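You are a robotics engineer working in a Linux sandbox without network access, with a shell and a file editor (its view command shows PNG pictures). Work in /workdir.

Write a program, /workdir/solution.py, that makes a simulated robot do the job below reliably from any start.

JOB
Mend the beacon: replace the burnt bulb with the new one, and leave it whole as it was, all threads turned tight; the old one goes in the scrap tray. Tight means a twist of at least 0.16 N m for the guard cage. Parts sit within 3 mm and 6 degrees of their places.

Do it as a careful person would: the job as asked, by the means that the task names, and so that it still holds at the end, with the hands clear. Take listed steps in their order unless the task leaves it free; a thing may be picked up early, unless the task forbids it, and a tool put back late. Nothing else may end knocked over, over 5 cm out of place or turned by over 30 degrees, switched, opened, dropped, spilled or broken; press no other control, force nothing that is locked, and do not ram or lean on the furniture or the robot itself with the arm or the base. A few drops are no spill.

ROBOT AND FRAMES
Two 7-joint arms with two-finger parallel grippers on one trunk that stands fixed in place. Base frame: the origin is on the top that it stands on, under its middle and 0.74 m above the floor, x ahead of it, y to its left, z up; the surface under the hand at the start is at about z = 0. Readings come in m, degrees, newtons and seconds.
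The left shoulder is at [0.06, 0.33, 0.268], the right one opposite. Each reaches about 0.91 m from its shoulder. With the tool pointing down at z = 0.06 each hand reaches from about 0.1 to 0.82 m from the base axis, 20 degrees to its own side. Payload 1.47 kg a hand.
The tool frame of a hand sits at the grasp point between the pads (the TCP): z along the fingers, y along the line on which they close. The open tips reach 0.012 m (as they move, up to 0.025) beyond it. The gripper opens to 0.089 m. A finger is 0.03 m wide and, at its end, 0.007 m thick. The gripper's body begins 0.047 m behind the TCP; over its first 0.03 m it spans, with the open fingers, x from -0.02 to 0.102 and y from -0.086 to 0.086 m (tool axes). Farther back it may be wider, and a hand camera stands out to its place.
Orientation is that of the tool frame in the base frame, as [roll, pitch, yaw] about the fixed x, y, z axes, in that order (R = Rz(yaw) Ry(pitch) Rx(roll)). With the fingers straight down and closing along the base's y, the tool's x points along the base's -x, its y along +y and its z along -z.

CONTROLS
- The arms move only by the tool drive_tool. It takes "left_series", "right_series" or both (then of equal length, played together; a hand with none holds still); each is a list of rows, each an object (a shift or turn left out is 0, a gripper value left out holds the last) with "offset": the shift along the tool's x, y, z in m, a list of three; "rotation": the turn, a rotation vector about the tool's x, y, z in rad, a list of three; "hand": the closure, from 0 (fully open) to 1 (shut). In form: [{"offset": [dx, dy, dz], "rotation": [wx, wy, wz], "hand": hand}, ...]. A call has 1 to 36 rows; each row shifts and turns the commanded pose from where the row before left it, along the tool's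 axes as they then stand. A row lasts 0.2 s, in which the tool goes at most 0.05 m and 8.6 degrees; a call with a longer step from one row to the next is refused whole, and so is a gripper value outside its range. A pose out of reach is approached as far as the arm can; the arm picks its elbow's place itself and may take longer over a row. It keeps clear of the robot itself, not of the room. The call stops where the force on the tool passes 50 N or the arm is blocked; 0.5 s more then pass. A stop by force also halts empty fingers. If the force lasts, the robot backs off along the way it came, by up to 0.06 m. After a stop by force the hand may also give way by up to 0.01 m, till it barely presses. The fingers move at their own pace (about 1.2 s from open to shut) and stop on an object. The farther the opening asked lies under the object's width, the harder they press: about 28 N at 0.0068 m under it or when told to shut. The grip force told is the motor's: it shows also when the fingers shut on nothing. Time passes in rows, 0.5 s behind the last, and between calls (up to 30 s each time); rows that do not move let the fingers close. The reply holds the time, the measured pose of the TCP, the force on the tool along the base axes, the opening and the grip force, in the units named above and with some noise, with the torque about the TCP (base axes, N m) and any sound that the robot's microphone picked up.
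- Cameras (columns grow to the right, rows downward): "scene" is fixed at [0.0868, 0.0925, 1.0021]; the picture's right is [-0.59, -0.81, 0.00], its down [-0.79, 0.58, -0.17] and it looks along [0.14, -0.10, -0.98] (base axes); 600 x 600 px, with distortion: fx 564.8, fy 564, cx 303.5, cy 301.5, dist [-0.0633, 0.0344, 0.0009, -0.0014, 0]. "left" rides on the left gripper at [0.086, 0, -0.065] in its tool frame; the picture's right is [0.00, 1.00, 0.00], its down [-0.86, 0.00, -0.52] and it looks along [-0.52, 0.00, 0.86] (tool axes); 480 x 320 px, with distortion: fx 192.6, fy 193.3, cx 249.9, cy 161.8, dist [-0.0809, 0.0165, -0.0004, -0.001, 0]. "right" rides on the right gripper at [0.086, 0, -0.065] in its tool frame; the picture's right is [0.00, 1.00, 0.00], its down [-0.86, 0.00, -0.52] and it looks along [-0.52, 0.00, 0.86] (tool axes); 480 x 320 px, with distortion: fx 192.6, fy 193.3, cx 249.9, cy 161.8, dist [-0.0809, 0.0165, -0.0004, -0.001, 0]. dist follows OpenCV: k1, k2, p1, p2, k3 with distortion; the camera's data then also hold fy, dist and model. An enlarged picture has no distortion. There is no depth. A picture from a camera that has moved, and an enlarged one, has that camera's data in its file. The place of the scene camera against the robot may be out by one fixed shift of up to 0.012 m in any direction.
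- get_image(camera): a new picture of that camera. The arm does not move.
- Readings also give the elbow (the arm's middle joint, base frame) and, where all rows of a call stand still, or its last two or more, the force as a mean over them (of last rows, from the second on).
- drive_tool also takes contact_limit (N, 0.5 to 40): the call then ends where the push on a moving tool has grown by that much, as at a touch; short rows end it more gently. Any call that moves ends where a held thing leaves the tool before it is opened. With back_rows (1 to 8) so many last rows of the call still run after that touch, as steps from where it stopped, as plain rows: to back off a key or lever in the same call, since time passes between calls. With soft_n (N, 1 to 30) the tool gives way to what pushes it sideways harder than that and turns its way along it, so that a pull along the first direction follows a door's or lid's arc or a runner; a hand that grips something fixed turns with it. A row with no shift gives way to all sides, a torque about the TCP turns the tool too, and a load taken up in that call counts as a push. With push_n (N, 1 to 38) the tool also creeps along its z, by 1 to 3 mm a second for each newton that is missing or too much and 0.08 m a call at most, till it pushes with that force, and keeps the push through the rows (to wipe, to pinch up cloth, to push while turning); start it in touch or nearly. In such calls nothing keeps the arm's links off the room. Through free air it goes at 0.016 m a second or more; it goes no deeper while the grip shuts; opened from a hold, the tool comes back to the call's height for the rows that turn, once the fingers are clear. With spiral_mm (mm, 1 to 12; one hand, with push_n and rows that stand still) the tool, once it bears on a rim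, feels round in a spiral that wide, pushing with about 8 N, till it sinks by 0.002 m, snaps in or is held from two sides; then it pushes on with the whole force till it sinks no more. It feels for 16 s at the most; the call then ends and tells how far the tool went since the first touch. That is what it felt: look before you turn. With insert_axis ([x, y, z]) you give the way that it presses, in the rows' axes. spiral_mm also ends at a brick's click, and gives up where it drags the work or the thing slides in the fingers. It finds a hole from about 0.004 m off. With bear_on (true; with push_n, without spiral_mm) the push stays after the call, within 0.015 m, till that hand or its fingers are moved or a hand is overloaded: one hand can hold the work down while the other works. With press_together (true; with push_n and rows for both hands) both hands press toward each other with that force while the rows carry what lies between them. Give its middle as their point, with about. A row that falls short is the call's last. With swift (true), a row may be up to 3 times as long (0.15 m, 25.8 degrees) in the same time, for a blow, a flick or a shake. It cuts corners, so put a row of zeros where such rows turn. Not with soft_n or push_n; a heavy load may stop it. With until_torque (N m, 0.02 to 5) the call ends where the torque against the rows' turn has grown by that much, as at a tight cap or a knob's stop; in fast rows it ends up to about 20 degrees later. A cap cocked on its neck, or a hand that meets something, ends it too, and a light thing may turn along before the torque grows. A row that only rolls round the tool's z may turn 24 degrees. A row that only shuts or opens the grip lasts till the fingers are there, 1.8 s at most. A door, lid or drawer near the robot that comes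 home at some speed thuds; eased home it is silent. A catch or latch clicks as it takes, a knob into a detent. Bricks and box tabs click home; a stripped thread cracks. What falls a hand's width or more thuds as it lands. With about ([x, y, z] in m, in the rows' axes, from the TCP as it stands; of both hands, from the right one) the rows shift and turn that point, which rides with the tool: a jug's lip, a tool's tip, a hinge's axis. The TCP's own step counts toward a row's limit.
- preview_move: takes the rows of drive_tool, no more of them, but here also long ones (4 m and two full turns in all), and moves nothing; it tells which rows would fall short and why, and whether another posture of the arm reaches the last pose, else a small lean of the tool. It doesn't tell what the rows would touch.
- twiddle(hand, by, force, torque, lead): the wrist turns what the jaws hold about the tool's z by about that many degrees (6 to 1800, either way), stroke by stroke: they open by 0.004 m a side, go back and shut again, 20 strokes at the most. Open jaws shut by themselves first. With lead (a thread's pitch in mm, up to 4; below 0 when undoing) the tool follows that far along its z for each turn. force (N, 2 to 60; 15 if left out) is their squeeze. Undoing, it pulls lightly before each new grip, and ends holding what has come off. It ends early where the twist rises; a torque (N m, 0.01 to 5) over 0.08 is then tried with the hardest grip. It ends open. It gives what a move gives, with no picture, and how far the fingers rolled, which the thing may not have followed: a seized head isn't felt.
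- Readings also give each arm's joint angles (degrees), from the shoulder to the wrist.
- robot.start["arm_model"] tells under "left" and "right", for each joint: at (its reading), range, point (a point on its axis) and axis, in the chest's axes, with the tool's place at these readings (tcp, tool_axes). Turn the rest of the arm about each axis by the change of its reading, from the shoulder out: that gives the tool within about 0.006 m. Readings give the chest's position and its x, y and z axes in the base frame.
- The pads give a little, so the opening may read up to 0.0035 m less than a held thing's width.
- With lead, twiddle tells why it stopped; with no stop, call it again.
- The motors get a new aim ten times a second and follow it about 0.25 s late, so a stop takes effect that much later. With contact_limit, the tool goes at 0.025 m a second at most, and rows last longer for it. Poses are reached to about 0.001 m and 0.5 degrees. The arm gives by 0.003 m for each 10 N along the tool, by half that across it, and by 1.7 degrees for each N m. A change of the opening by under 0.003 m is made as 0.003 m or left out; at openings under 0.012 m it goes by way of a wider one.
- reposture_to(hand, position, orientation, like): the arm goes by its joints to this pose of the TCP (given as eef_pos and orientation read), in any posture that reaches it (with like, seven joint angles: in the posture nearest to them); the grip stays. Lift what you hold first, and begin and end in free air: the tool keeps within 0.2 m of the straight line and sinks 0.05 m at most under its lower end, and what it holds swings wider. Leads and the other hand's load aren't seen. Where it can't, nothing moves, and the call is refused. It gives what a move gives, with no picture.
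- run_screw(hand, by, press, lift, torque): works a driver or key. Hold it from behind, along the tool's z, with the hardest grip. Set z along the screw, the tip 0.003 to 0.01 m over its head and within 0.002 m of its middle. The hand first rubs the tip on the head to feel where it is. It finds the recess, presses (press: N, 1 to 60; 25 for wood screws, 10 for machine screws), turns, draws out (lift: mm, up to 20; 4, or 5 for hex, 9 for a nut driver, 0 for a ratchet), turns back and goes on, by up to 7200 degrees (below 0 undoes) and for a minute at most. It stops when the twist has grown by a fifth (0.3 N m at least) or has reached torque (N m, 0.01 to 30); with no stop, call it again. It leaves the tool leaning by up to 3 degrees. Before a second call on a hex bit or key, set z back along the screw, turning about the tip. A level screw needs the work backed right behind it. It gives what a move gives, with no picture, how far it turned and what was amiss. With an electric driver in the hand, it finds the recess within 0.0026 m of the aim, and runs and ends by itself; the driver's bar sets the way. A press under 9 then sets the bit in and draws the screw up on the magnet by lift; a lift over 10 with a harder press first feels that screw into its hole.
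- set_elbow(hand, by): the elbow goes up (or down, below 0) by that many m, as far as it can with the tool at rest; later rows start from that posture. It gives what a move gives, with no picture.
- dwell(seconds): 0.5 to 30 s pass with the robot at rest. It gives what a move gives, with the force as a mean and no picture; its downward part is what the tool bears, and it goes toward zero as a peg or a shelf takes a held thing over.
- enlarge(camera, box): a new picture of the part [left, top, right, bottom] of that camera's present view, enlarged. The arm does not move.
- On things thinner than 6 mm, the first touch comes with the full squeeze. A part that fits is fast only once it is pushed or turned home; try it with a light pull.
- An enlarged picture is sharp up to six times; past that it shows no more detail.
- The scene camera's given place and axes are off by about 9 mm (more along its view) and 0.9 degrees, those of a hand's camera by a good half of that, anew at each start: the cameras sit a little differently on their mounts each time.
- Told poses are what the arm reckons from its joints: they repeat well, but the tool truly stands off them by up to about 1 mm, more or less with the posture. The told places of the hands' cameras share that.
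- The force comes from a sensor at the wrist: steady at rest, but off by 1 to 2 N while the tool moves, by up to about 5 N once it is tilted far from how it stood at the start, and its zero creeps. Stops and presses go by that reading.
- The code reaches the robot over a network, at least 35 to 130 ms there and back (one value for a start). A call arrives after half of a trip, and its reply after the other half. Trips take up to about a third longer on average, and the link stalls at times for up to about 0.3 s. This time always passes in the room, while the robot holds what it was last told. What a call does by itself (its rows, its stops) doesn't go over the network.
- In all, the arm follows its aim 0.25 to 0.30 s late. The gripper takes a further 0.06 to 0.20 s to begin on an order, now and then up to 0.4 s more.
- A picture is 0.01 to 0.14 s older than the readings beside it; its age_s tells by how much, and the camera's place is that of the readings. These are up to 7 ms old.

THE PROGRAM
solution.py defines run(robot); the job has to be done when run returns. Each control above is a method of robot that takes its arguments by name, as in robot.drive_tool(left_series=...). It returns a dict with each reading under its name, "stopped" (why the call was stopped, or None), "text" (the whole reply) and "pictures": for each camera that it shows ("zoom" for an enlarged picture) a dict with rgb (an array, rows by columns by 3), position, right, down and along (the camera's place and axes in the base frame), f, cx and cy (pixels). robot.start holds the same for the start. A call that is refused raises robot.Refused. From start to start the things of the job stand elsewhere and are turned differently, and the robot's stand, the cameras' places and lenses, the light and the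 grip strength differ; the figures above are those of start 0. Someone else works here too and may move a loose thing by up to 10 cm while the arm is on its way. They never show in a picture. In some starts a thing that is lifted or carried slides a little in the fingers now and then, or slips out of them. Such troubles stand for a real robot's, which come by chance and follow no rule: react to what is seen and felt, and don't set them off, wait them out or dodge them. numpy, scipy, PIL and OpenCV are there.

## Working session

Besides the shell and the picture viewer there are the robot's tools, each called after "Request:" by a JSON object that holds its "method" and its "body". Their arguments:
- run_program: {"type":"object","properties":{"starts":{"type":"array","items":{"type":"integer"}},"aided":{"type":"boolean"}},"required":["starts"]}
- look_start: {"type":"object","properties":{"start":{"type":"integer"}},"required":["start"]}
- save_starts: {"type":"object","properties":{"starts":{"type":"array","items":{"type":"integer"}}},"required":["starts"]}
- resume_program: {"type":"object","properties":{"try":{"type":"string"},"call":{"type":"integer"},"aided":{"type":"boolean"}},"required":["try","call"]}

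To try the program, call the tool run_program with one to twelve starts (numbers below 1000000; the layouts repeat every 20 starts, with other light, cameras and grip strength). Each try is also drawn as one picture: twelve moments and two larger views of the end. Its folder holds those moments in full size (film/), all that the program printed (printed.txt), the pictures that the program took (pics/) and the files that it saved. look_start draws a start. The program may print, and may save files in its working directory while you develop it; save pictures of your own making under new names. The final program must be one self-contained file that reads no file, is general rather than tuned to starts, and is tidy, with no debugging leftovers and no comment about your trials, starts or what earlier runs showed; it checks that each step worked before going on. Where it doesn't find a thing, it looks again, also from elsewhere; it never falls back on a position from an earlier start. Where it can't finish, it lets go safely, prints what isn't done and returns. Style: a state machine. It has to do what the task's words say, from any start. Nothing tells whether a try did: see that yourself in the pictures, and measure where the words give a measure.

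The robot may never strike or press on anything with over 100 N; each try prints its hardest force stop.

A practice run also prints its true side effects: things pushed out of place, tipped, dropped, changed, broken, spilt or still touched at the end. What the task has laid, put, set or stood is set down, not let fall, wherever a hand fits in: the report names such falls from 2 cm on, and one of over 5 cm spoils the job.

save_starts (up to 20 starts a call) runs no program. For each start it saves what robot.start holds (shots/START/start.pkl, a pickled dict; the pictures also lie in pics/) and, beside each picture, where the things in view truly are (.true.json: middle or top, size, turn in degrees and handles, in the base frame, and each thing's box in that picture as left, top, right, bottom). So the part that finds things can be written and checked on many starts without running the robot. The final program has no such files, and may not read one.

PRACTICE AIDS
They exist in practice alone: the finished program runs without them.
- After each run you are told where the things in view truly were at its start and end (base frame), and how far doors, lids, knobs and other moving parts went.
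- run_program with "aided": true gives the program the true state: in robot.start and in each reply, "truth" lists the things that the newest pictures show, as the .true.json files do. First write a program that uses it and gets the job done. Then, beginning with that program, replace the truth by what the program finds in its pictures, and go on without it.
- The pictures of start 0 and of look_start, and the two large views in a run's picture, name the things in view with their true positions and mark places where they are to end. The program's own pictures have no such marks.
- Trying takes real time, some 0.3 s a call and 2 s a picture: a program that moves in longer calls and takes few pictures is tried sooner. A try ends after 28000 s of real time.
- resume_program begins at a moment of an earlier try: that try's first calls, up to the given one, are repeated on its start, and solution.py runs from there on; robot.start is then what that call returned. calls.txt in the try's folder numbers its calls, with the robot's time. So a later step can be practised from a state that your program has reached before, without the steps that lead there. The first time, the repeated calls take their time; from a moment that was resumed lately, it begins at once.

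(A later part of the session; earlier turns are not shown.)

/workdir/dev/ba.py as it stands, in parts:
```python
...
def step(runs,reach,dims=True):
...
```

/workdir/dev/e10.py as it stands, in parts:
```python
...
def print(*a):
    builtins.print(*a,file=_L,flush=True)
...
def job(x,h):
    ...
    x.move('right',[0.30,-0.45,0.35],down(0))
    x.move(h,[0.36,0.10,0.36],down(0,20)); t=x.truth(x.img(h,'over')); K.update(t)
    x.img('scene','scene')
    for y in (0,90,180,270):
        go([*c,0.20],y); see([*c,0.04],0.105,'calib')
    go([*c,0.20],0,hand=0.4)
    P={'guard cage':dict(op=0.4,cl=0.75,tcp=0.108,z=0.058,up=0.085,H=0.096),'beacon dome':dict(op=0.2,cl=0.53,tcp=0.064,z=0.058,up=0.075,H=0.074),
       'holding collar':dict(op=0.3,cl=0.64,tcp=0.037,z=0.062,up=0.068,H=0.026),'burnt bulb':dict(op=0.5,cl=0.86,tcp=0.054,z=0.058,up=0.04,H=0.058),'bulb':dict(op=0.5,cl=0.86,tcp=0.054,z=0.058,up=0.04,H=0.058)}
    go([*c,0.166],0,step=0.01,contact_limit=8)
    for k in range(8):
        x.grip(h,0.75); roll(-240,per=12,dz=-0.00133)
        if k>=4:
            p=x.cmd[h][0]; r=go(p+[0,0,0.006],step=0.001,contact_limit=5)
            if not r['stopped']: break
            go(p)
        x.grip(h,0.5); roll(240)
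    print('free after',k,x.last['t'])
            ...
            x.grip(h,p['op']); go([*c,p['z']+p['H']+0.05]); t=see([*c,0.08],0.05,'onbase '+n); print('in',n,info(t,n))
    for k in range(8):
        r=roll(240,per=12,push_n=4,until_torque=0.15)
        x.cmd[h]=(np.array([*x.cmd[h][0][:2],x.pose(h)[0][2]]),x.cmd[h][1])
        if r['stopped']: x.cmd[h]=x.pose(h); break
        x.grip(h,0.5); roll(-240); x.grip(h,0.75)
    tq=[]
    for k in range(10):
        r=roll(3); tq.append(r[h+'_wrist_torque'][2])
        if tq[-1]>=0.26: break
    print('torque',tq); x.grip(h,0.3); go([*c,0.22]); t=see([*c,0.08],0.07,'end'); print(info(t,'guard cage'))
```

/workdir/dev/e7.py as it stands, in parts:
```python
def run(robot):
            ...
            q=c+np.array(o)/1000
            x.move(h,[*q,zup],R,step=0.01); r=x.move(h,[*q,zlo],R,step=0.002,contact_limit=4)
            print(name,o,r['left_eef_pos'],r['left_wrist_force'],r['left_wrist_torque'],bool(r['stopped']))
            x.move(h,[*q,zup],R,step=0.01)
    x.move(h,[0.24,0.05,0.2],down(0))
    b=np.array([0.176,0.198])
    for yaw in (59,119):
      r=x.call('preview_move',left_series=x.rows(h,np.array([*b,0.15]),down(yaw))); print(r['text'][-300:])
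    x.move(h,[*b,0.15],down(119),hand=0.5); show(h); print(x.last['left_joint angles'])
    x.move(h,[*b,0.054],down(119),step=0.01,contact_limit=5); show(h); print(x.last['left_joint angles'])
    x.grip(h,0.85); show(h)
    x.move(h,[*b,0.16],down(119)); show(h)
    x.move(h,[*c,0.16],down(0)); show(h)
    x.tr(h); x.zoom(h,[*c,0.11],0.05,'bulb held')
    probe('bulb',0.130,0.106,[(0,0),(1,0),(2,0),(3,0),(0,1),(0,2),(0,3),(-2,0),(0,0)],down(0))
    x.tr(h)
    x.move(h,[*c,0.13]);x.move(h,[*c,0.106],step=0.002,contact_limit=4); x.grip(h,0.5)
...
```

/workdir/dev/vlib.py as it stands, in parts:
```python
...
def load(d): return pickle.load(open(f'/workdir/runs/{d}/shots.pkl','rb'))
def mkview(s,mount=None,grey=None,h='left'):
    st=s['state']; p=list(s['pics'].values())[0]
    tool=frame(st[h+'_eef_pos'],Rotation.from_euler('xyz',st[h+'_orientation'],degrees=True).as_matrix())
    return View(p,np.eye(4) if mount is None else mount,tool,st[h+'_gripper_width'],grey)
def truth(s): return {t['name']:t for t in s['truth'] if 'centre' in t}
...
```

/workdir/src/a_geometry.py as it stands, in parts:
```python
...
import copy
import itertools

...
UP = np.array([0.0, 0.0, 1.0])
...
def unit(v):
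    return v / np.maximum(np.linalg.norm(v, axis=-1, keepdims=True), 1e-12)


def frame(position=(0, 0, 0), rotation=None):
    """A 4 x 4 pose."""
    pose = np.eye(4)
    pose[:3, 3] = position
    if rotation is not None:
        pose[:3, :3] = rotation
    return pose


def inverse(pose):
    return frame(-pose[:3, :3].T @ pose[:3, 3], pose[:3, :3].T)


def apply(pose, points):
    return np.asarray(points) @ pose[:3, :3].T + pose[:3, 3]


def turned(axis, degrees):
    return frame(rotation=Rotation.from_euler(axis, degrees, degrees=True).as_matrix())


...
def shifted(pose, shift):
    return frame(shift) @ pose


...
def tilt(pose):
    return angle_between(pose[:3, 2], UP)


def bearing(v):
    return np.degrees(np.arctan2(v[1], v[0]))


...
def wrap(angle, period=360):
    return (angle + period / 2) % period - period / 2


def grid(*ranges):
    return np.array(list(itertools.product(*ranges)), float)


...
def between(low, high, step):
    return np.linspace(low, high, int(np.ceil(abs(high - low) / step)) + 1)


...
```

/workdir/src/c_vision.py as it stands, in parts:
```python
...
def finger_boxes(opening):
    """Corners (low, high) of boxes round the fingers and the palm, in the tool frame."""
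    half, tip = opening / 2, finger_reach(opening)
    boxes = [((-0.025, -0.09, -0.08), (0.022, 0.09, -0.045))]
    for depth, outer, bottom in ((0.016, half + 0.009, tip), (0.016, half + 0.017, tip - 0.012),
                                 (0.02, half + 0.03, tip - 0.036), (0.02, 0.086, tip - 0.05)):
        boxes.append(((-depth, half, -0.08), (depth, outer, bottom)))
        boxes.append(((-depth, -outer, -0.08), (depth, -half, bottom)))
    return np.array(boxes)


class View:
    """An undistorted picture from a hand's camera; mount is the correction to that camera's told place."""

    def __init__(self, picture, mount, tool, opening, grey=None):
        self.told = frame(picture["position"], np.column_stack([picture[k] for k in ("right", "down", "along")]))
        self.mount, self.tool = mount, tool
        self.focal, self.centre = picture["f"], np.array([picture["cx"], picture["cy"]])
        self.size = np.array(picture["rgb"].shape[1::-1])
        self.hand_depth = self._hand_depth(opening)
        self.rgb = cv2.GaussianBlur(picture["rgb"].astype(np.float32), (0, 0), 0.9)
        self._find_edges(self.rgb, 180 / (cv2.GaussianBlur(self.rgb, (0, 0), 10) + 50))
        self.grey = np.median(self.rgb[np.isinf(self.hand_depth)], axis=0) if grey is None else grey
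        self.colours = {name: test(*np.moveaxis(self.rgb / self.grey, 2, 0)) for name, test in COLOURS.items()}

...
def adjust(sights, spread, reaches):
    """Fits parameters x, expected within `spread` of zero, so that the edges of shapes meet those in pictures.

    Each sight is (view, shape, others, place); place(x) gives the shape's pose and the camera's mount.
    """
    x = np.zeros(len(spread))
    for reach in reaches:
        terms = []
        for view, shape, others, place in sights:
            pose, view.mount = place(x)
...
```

View /workdir/my/z.png

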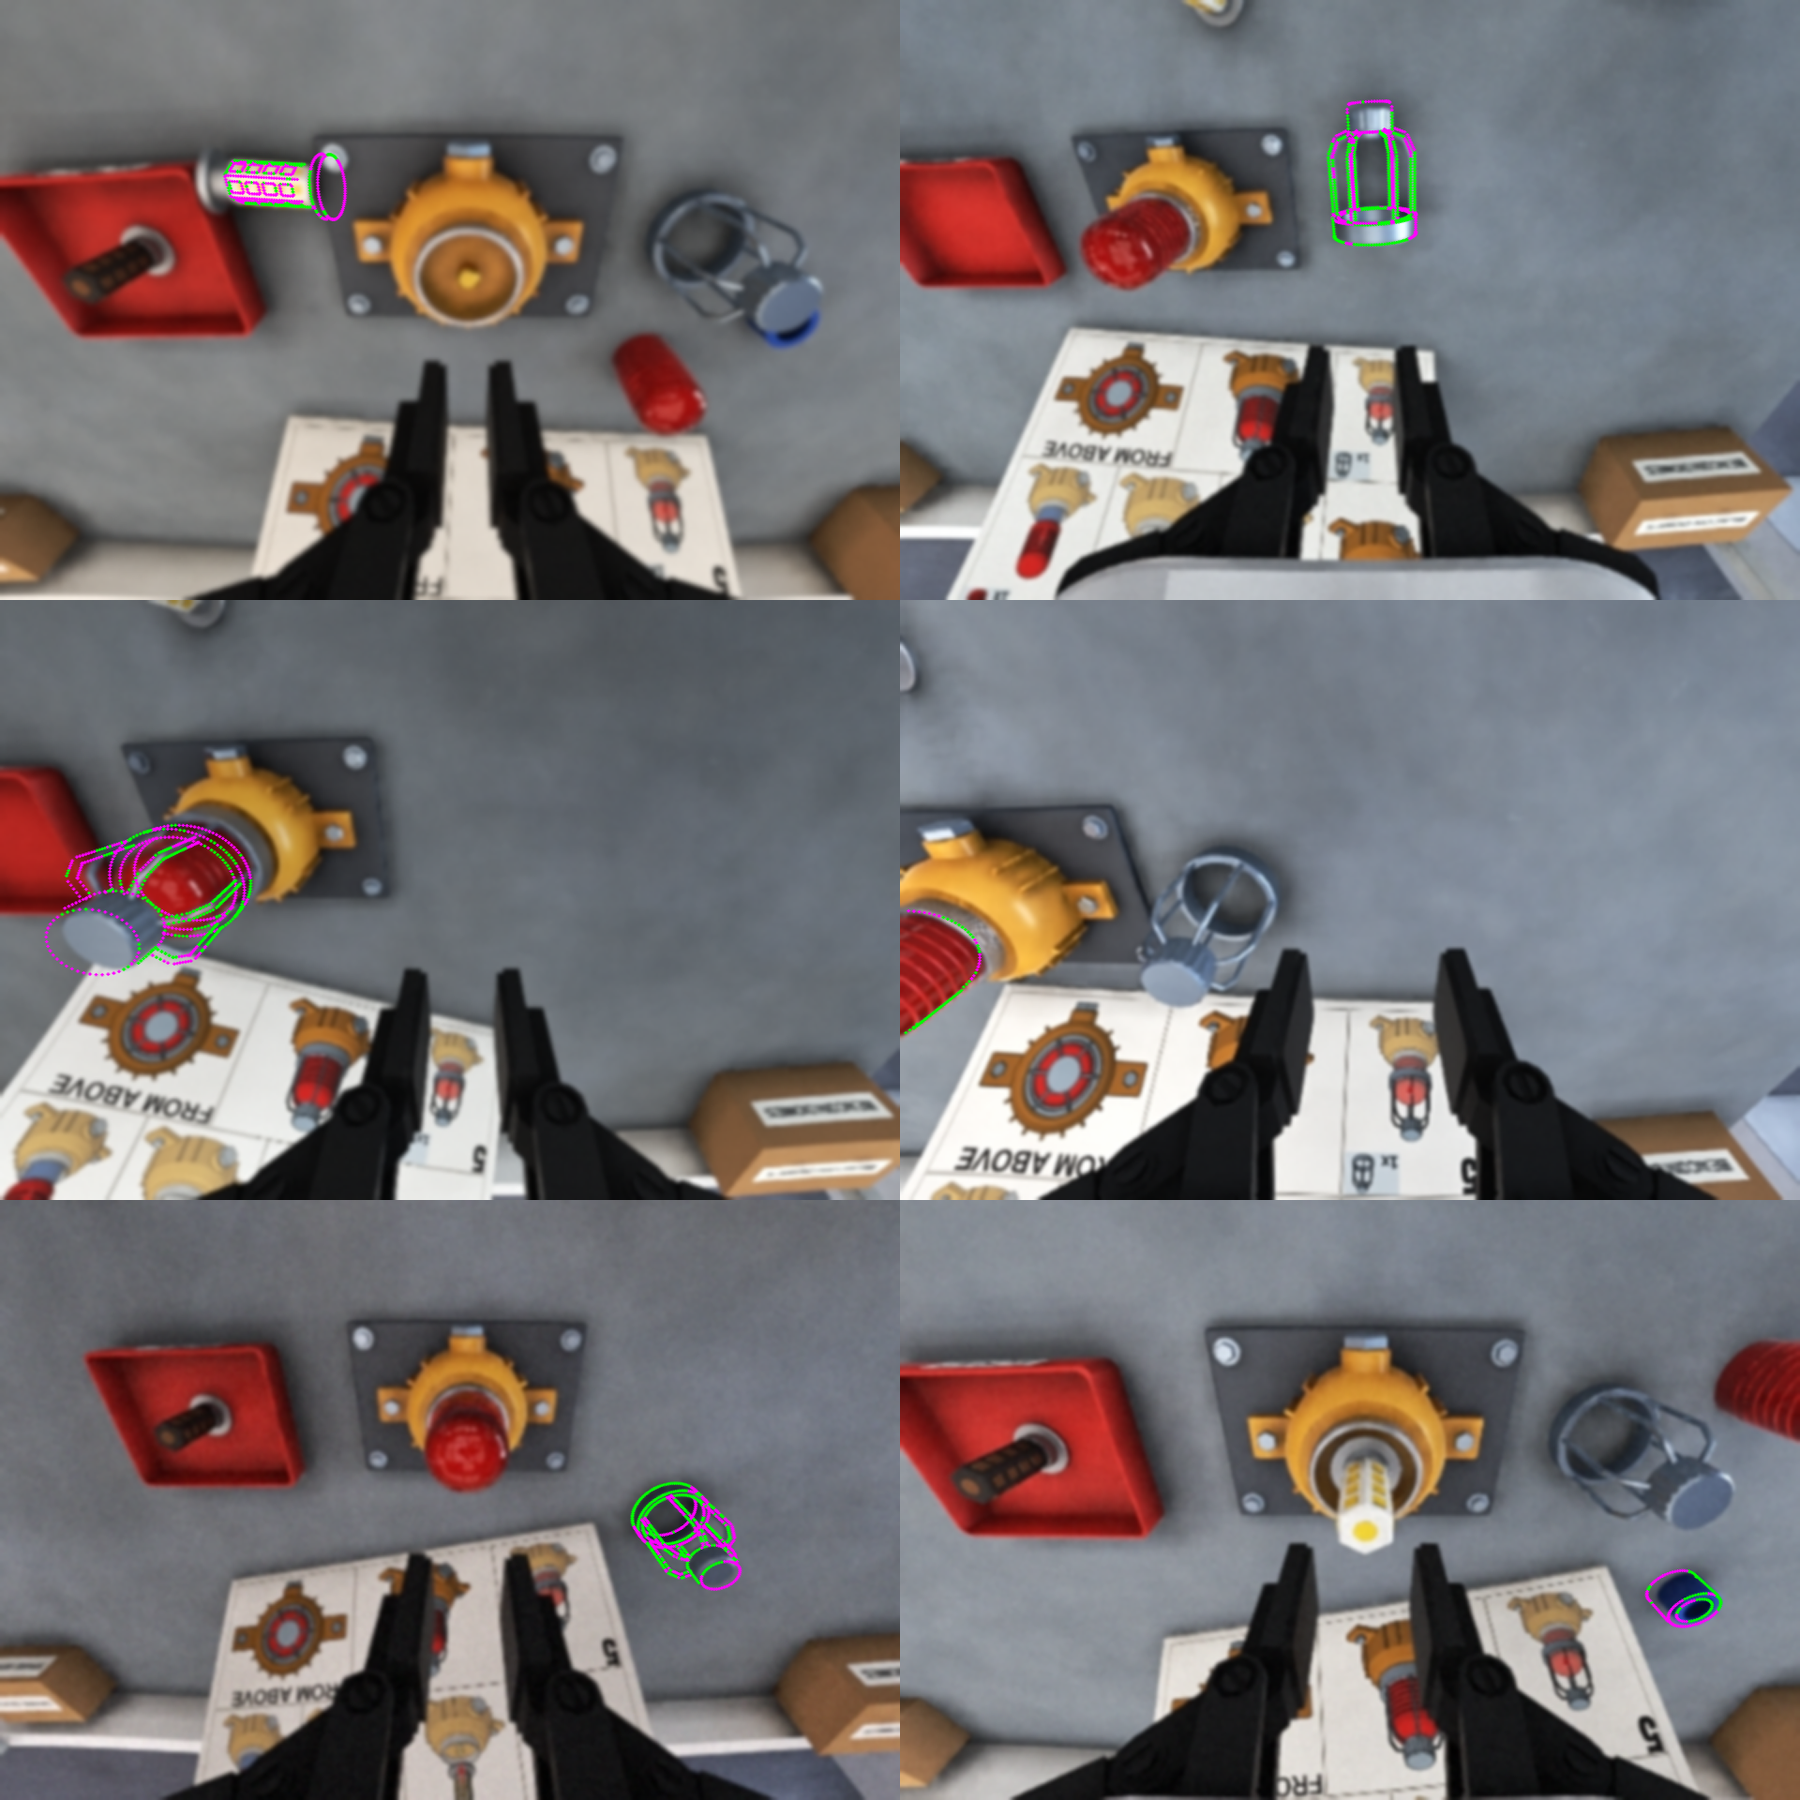

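```bash
cd /workdir/src; cat > e_arm.py <<'E'
# ---------------------------------------------------------------- the arm

WIDEST = 0.0888
DOWN = frame(rotation=np.diag([-1.0, 1.0, -1.0]))
HAND_BOXES = np.array([((0.02, -0.022, -0.1), (0.102, 0.022, -0.047)),      # camera
                       ((-0.042, -0.06, -0.2), (0.042, 0.06, -0.08)),       # gripper body
                       ((-0.11, -0.11, -0.26), (0.11, 0.11, -0.2))])        # wrist


class Interrupted(Exception):
    """A move was stopped unexpectedly, or the held part is gone."""


def hand_pose(position, yaw, swing=np.zeros(3)):
    """The fingers down at this yaw, then swung by a rotation vector."""
    return twist(np.r_[position, swing]) @ turned("z", yaw) @ DOWN


def yaw_and_swing(pose):
    swing = unit(np.cross(pose[:3, 2], UP)) * np.radians(180 - tilt(pose))
    return bearing(-(twist(np.r_[0, 0, 0, -swing]) @ pose)[:2, 0]), swing


def gap(a, b):
    """The distance and the angle between two poses."""
    return np.linalg.norm(a[:3, 3] - b[:3, 3]), np.degrees(Rotation.from_matrix(a[:3, :3].T @ b[:3, :3]).magnitude())


def way(start, goal, step, angle=7.5, turn=None):
    """Poses that lead from start to goal in a straight line; turn is the change of yaw, if not the shortest."""
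    (yaw, swing), (end_yaw, end_swing) = yaw_and_swing(start), yaw_and_swing(goal)
    turn = wrap(end_yaw - yaw) if turn is None else turn
    rows = max(1, gap(start, goal)[0] / step, (abs(turn) + np.degrees(np.linalg.norm(end_swing - swing))) / angle)
    return [hand_pose(start[:3, 3] + s * (goal[:3, 3] - start[:3, 3]), yaw + s * turn, swing + s * (end_swing - swing))
            for s in between(0, 1, 1 / rows)[1:]]


def as_rows(poses):
    steps = [inverse(a) @ b for a, b in zip(poses, poses[1:])]
    return [{"offset": step[:3, 3].round(8).tolist(),
             "rotation": Rotation.from_matrix(step[:3, :3]).as_rotvec().round(8).tolist()} for step in steps]


@functools.lru_cache
def hand_points(opening):
    """Points that fill the hand, in the tool frame."""
    boxes = np.vstack([finger_boxes(opening), HAND_BOXES])
    return np.vstack([grid(*(between(a, b, 0.008 if high[2] > -0.02 else 0.02) for a, b in zip(low, high)))
                      for low, high in boxes])


class Arm:
    """One arm with its gripper and camera. `aim` is the pose that it was last sent to."""

    def __init__(self, robot, side):
        self.robot, self.side, self.reply = robot, side, robot.start
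        self.shoulder = np.add(robot.start["chest position"], robot.start["arm_model"][side]["point"][0])
        self.first_posture = list(self.read("joint angles"))
        self.aim, self.opening, self.squeezing = self.pose, WIDEST, False
        self.lens = robot.start["pictures"][side]
        self.camera = inverse(self.pose) @ camera_pose(self.lens)
        self.mount, self.grey, self.beacon = np.eye(4), None, None

    def read(self, name):
        return self.reply[f"{self.side}_{name}"]

    @property
    def pose(self):
        return frame(self.read("eef_pos"), Rotation.from_euler("xyz", self.read("orientation"), True).as_matrix())

    @property
    def wrist(self):
        """The last joint's angle, which grows with the hand's yaw."""
        return self.read("joint angles")[6]

    @property
    def twist(self):
        return self.read("wrist_torque")[2]

    def holds(self):
        return self.squeezing and self.read("gripper_width") > self.opening + 0.003

    def turn_to(self, goal):
        """The change of yaw that takes the hand to the goal with the wrist within its range, and its angle there."""
        here, there = (bearing(apply(pose, (0, 0, -0.25)) - self.shoulder) for pose in (self.aim, goal))
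        change = wrap(yaw_and_swing(goal)[0] - yaw_and_swing(self.aim)[0])
        wrist = self.wrist + change - wrap(there - here)
        return change + wrap(wrist) - wrist, wrap(wrist)

    def reaches(self, poses):
        reply = self.robot.preview_move(**{f"{self.side}_series": as_rows([self.aim] + poses)})
        return "every row is in reach" in reply["text"]

    def _drive(self, poses, **stops):
        """Runs through the poses; gives whether one of the stops ended the move."""
        for first in range(0, len(poses), 36):
            start, batch = self.aim, poses[first:first + 36]
            self.reply = self.robot.drive_tool(**{f"{self.side}_series": as_rows([start] + batch)}, **stops)
            self.aim, stopped = batch[-1], self.reply["stopped"]
            felt = bool(stopped and stops)
            if "push_n" in stops or felt:
                line = start[:3, 2] if "push_n" in stops else unit(self.aim[:3, 3] - start[:3, 3])
                self.aim = shifted(self.aim, line * ((self.pose - self.aim)[:3, 3] @ line))
            distance, angle = gap(self.aim, self.pose)
            if distance > 0.003 or angle > 1.5 or (stopped and "contact_limit" not in stops):
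                self.aim = self.pose
            if self.squeezing and not self.holds():
                raise Interrupted("the part has left the fingers")
            if stopped and not felt:
                raise Interrupted(stopped)
            if felt:
                return True
        return False

    def follow(self, poses):
        self._drive(poses)

    def move(self, goal, step=0.02):
        self._drive(way(self.aim, goal, step))

    def feel(self, goal, force, step=0.0025):
        """Moves slowly until the push has grown by the force; gives whether it has."""
        return self._drive(way(self.aim, goal, step), contact_limit=force)

    def roll(self, degrees, rise=0.0, step=20, **stops):
        """Turns a hand that points down anticlockwise, as seen from above."""
        motion = -np.array([0, 0, rise, 0, 0, np.radians(degrees)])
        return self._drive([self.aim @ twist(s * motion) for s in between(0, 1, step / max(abs(degrees), 1))[1:]],
                           **stops)

    def back_off(self, distance):
        self.move(self.aim @ frame((0, 0, -distance)), 0.012)

    def set_opening(self, opening):
        if opening != self.opening:
            self.reply = self.robot.drive_tool(**{f"{self.side}_series": [{"hand": 1 - opening / WIDEST}]})
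        self.opening, self.squeezing = opening, False

    def squeeze(self, width):
        """Shuts on a thing of about this width; gives whether it is between the jaws."""
        self.set_opening(width - 0.009)
        self.squeezing = -0.004 < self.read("gripper_width") - width < 0.005
        return self.squeezing

    def ease_posture(self):
        """Goes back toward the first posture, with the tool in free air."""
        try:
            self.reply = self.robot.reposture_to(hand=self.side, position=self.read("eef_pos"),
                                                 orientation=self.read("orientation"), like=self.first_posture)
            self.aim = self.pose
        except self.robot.Refused:
            pass

    def look(self, point=None, half=None):
        """A view of all that the camera sees, or of what lies within `half` of the point."""
        size = np.array(self.lens["rgb"].shape[1::-1])
        box = np.r_[0, 0, size]
        if point is not None:
            x, y, depth = apply(inverse(self.pose @ self.camera @ self.mount), point)
            ray, depth = np.array([x, y]) / max(depth, 0.03), max(depth, 0.03)
            bend = 1 + np.polyval(np.r_[self.lens["dist"][1::-1], 0], min(ray @ ray, 2))
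            centre = np.clip(self.lens["f"] * ray * bend + (self.lens["cx"], self.lens["cy"]), 20, size - 20)
            reach = self.lens["f"] * half / depth * size / size[1]
            box = np.r_[np.maximum(centre - reach, 0), np.minimum(centre + reach, size)]
        picture = self.robot.enlarge(camera=self.side, box=box.round().astype(int).tolist())["pictures"]["zoom"]
        view = View(picture, self.mount, self.pose, self.read("gripper_width"), self.grey)
        self.grey = view.grey
        return view


E
python3 - <<'E'
p='a_geometry.py'; s=open(p).read(); s=s.replace("import itertools","import functools\nimport itertools"); open(p,'w').write(s)
p='c_vision.py'; s=open(p).read()
s=s.replace('''        self.told = frame(picture["position"], np.column_stack([picture[k] for k in ("right", "down", "along")]))
        self.mount, self.tool = mount, tool
''','''        self.told, self.mount, self.tool = camera_pose(picture), mount, tool
''')
s=s.replace('''class View:''','''def camera_pose(picture):
    return frame(picture["position"], np.column_stack([picture[axis] for axis in ("right", "down", "along")]))


class View:''')
a=s.index("    boxes = [((-0.025"); b=s.index("    return np.array(boxes)")
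s=s[:a]+'''    boxes = [((-0.025, -0.086, -0.08), (0.022, 0.086, -0.046))]
    for depth, outer, top, bottom in ((0.0155, half + 0.008, tip - 0.012, tip),
                                      (0.016, half + 0.017, tip - 0.036, tip - 0.012),
                                      (0.02, half + 0.03, tip - 0.05, tip - 0.036),
                                      (0.02, half + 0.045, -0.046, tip - 0.05)):
        boxes.append(((-depth, half, top), (depth, outer, bottom)))
        boxes.append(((-depth, -outer, top), (depth, -half, bottom)))
'''+s[b:]
open(p,'w').write(s)
E
python3 -c "
import pickle;s=pickle.load(open('/workdir/shots/0/start.pkl','rb'));print(list(s)); print({k:(v if k!='rgb' else v.shape) for k,v in s['pictures']['left'].items()})
for k in range(20):
    s=pickle.load(open(f'/workdir/shots/{k}/start.pkl','rb')); print(k,s['left_eef_pos'],s['left_orientation'],s['left_joint angles'],s['right_eef_pos'],s['right_joint angles'][6],s['arm_model']['left']['point'][0])
"; grep -h "preview" -r ../runs/*/calls.txt | head -3 | cut -c1-300; grep -h "changed by\|left the tool\|torque" -r ../runs/*/log.txt ../runs/*/printed.txt | grep -o "stop=[^[]*\|!!.*" | cut -c1-140 | sed 's/[0-9.-]\+/N/g' | sort | uniq -c | sort -rn | head
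```

```text
['stopped', 'text', 't', 'left_eef_pos', 'left_orientation', 'left_wrist_force', 'left_wrist_torque', 'left_gripper_width', 'left_grip_force', 'left_joint angles', 'left_elbow', 'right_eef_pos', 'right_orientation', 'right_wrist_force', 'right_wrist_torque', 'right_gripper_width', 'right_grip_force', 'right_joint angles', 'right_elbow', 'chest position', 'chest axes', 'pictures', 'arm_model']
{'position': array([0.3029, 0.2504, 0.4722]), 'right': array([-9.e-04,  1.e+00,  1.e-03]), 'down': array([8.558e-01, 3.000e-04, 5.172e-01]), 'along': array([ 0.5172,  0.0014, -0.8558]), 'f': 192.6, 'cx': 249.9, 'cy': 161.8, 'fy': 193.3, 'dist': array([-0.0809,  0.0165, -0.0004, -0.001 ,  0.    ]), 'model': 'radial', 'age_s': 0.073, 'rgb': (320, 480, 3)}
0 [0.3894, 0.2499, 0.4074] [180.0, 0.1, -180.0] [77.4, -37.8, -39.9, 109.8, -23.6, 100.1, -140.4] [0.3724, -0.1226, 0.4048] -140.8 [0.06, 0.33, 0.0]
1 [0.3441, 0.1879, 0.4009] [-179.9, 0.0, -179.9] [68.0, -34.3, -26.9, 114.9, -14.8, 96.1, -136.3] [0.3732, -0.121, 0.3416] -140.0 [0.06, 0.33, 0.0]
2 [0.3562, 0.2955, 0.4045] [-180.0, 0.0, -179.9] [68.3, -45.2, -34.3, 115.5, -24.3, 103.0, -143.1] [0.3165, -0.0509, 0.3836] -133.9 [0.06, 0.33, 0.0]
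3 [0.3844, 0.0758, 0.3481] [-179.9, 0.1, -180.0] [46.7, -13.1, -7.5, 110.9, -1.7, 82.0, -140.5] [0.3178, -0.2286, 0.3894] -137.8 [0.06, 0.33, 0.0]
4 [0.3996, 0.4197, 0.345] [180.0, 0.0, 180.0] [-34.6, -25.7, 15.3, 121.5, 6.6, 83.5, 158.5] [0.3194, -0.0254, 0.4012] -131.4 [0.06, 0.33, 0.0]
5 [0.3345, 0.3195, 0.3794] [180.0, 0.1, 179.9] [41.5, -43.5, -23.2, 124.4, -15.8, 96.3, -157.7] [0.3911, -0.0153, 0.4129] -136.6 [0.06, 0.33, 0.0]
6 [0.3511, 0.1729, 0.4196] [180.0, 0.0, 179.9] [51.5, -26.8, -15.9, 109.5, -7.2, 96.4, -143.7] [0.4392, -0.2182, 0.3613] -136.0 [0.06, 0.33, 0.0]
7 [0.3612, 0.1523, 0.4369] [-180.0, 0.0, 180.0] [62.2, -23.2, -22.5, 102.9, -8.8, 98.7, -140.0] [0.3555, -0.1639, 0.3297] -139.6 [0.06, 0.33, 0.0]
8 [0.3757, 0.1103, 0.3374] [-180.0, 0.0, 180.0] [38.8, -18.4, -3.3, 117.6, -1.1, 80.7, -144.2] [0.3799, -0.2638, 0.3435] -139.1 [0.06, 0.33, 0.0]
9 [0.3836, 0.0778, 0.3673] [-180.0, 0.2, 179.9] [35.0, -12.9, 2.5, 107.7, 0.5, 85.1, -142.6] [0.3775, -0.267, 0.3436] -139.1 [0.06, 0.33, 0.0]
10 [0.409, 0.2171, 0.3314] [-179.9, 0.1, -180.0] [83.9, -38.1, -47.5, 120.1, -27.0, 87.9, -135.7] [0.3642, -0.1439, 0.3431] -139.4 [0.06, 0.33, 0.0]
11 [0.3574, 0.1592, 0.3455] [-180.0, 0.0, 179.9] [45.4, -26.9, -11.8, 122.7, -5.3, 83.7, -144.7] [0.3804, -0.0935, 0.3573] -141.8 [0.06, 0.33, 0.0]
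12 [0.3584, 0.3552, 0.3709] [-180.0, 0.0, -180.0] [-35.6, -36.9, 20.2, 123.5, 11.9, 91.7, 161.1] [0.3916, -0.0091, 0.3951] -136.0 [0.06, 0.33, 0.0]
13 [0.3462, 0.1824, 0.3813] [179.9, 0.1, 179.9] [73.2, -35.9, -30.3, 118.1, -17.3, 93.7, -133.4] [0.3847, -0.0734, 0.3398] -141.4 [0.06, 0.33, 0.0]
14 [0.3488, 0.1779, 0.4257] [-179.9, 0.1, -179.9] [54.3, -27.8, -17.9, 108.9, -8.3, 97.6, -142.7] [0.3836, -0.0766, 0.3878] -141.5 [0.06, 0.33, 0.0]
15 [0.3605, 0.1542, 0.3979] [-180.0, -0.1, -180.0] [62.6, -26.2, -23.3, 111.5, -10.1, 92.8, -138.9] [0.3617, -0.1501, 0.4373] -141.5 [0.06, 0.33, 0.0]
16 [0.3516, 0.3007, 0.3847] [-180.0, 0.0, 180.0] [56.1, -43.1, -29.9, 120.7, -20.1, 97.8, -149.6] [0.3803, -0.0942, 0.3997] -142.2 [0.06, 0.33, 0.0]
17 [0.3275, 0.2145, 0.379] [-180.0, 0.0, -180.0] [65.5, -41.0, -25.9, 122.5, -16.7, 95.4, -136.3] [0.384, -0.0748, 0.4353] -142.4 [0.06, 0.33, 0.0]
18 [0.2976, 0.2547, 0.4052] [180.0, -0.1, -180.0] [73.7, -51.6, -27.1, 120.8, -21.8, 106.3, -130.4] [0.4619, -0.0289, 0.3714] -142.2 [0.06, 0.33, 0.0]
19 [0.3382, 0.197, 0.3695] [-180.0, 0.0, 180.0] [57.3, -35.4, -21.3, 122.6, -12.2, 91.0, -140.5] [0.4561, -0.0791, 0.3885] -147.7 [0.06, 0.33, 0.0]
116 294.8 s preview_move
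117 294.9 s preview_move
116 294.8 s preview_move
      3 stop=stopped in row N (left hand): the force on the tool changed by as much as was asked; the  
      3 !! lift N stopped in row N (left hand): the held thing left the tool; the commanded pose is now the measured one [] [N, N, N
      1 stop=stopped in row N (left hand): the torque grew by the amount asked; the commanded pose is  
      1 stop=stopped in row N (left hand): the force on the tool changed by as much as was asked; the commanded pose now lies on the row's line, as
      1 stop=stopped in row N (left hand): the force on the tool changed by as much as was asked; the c 
      1 !! lift N stopped in row N (left hand): the held thing left the tool; the commanded pose is now the measured one ['heard: thud'] [N
      1 !! carry N stopped in row N (left hand): the held thing left the tool; the commanded pose is now the measured one [] [N, N, N
```

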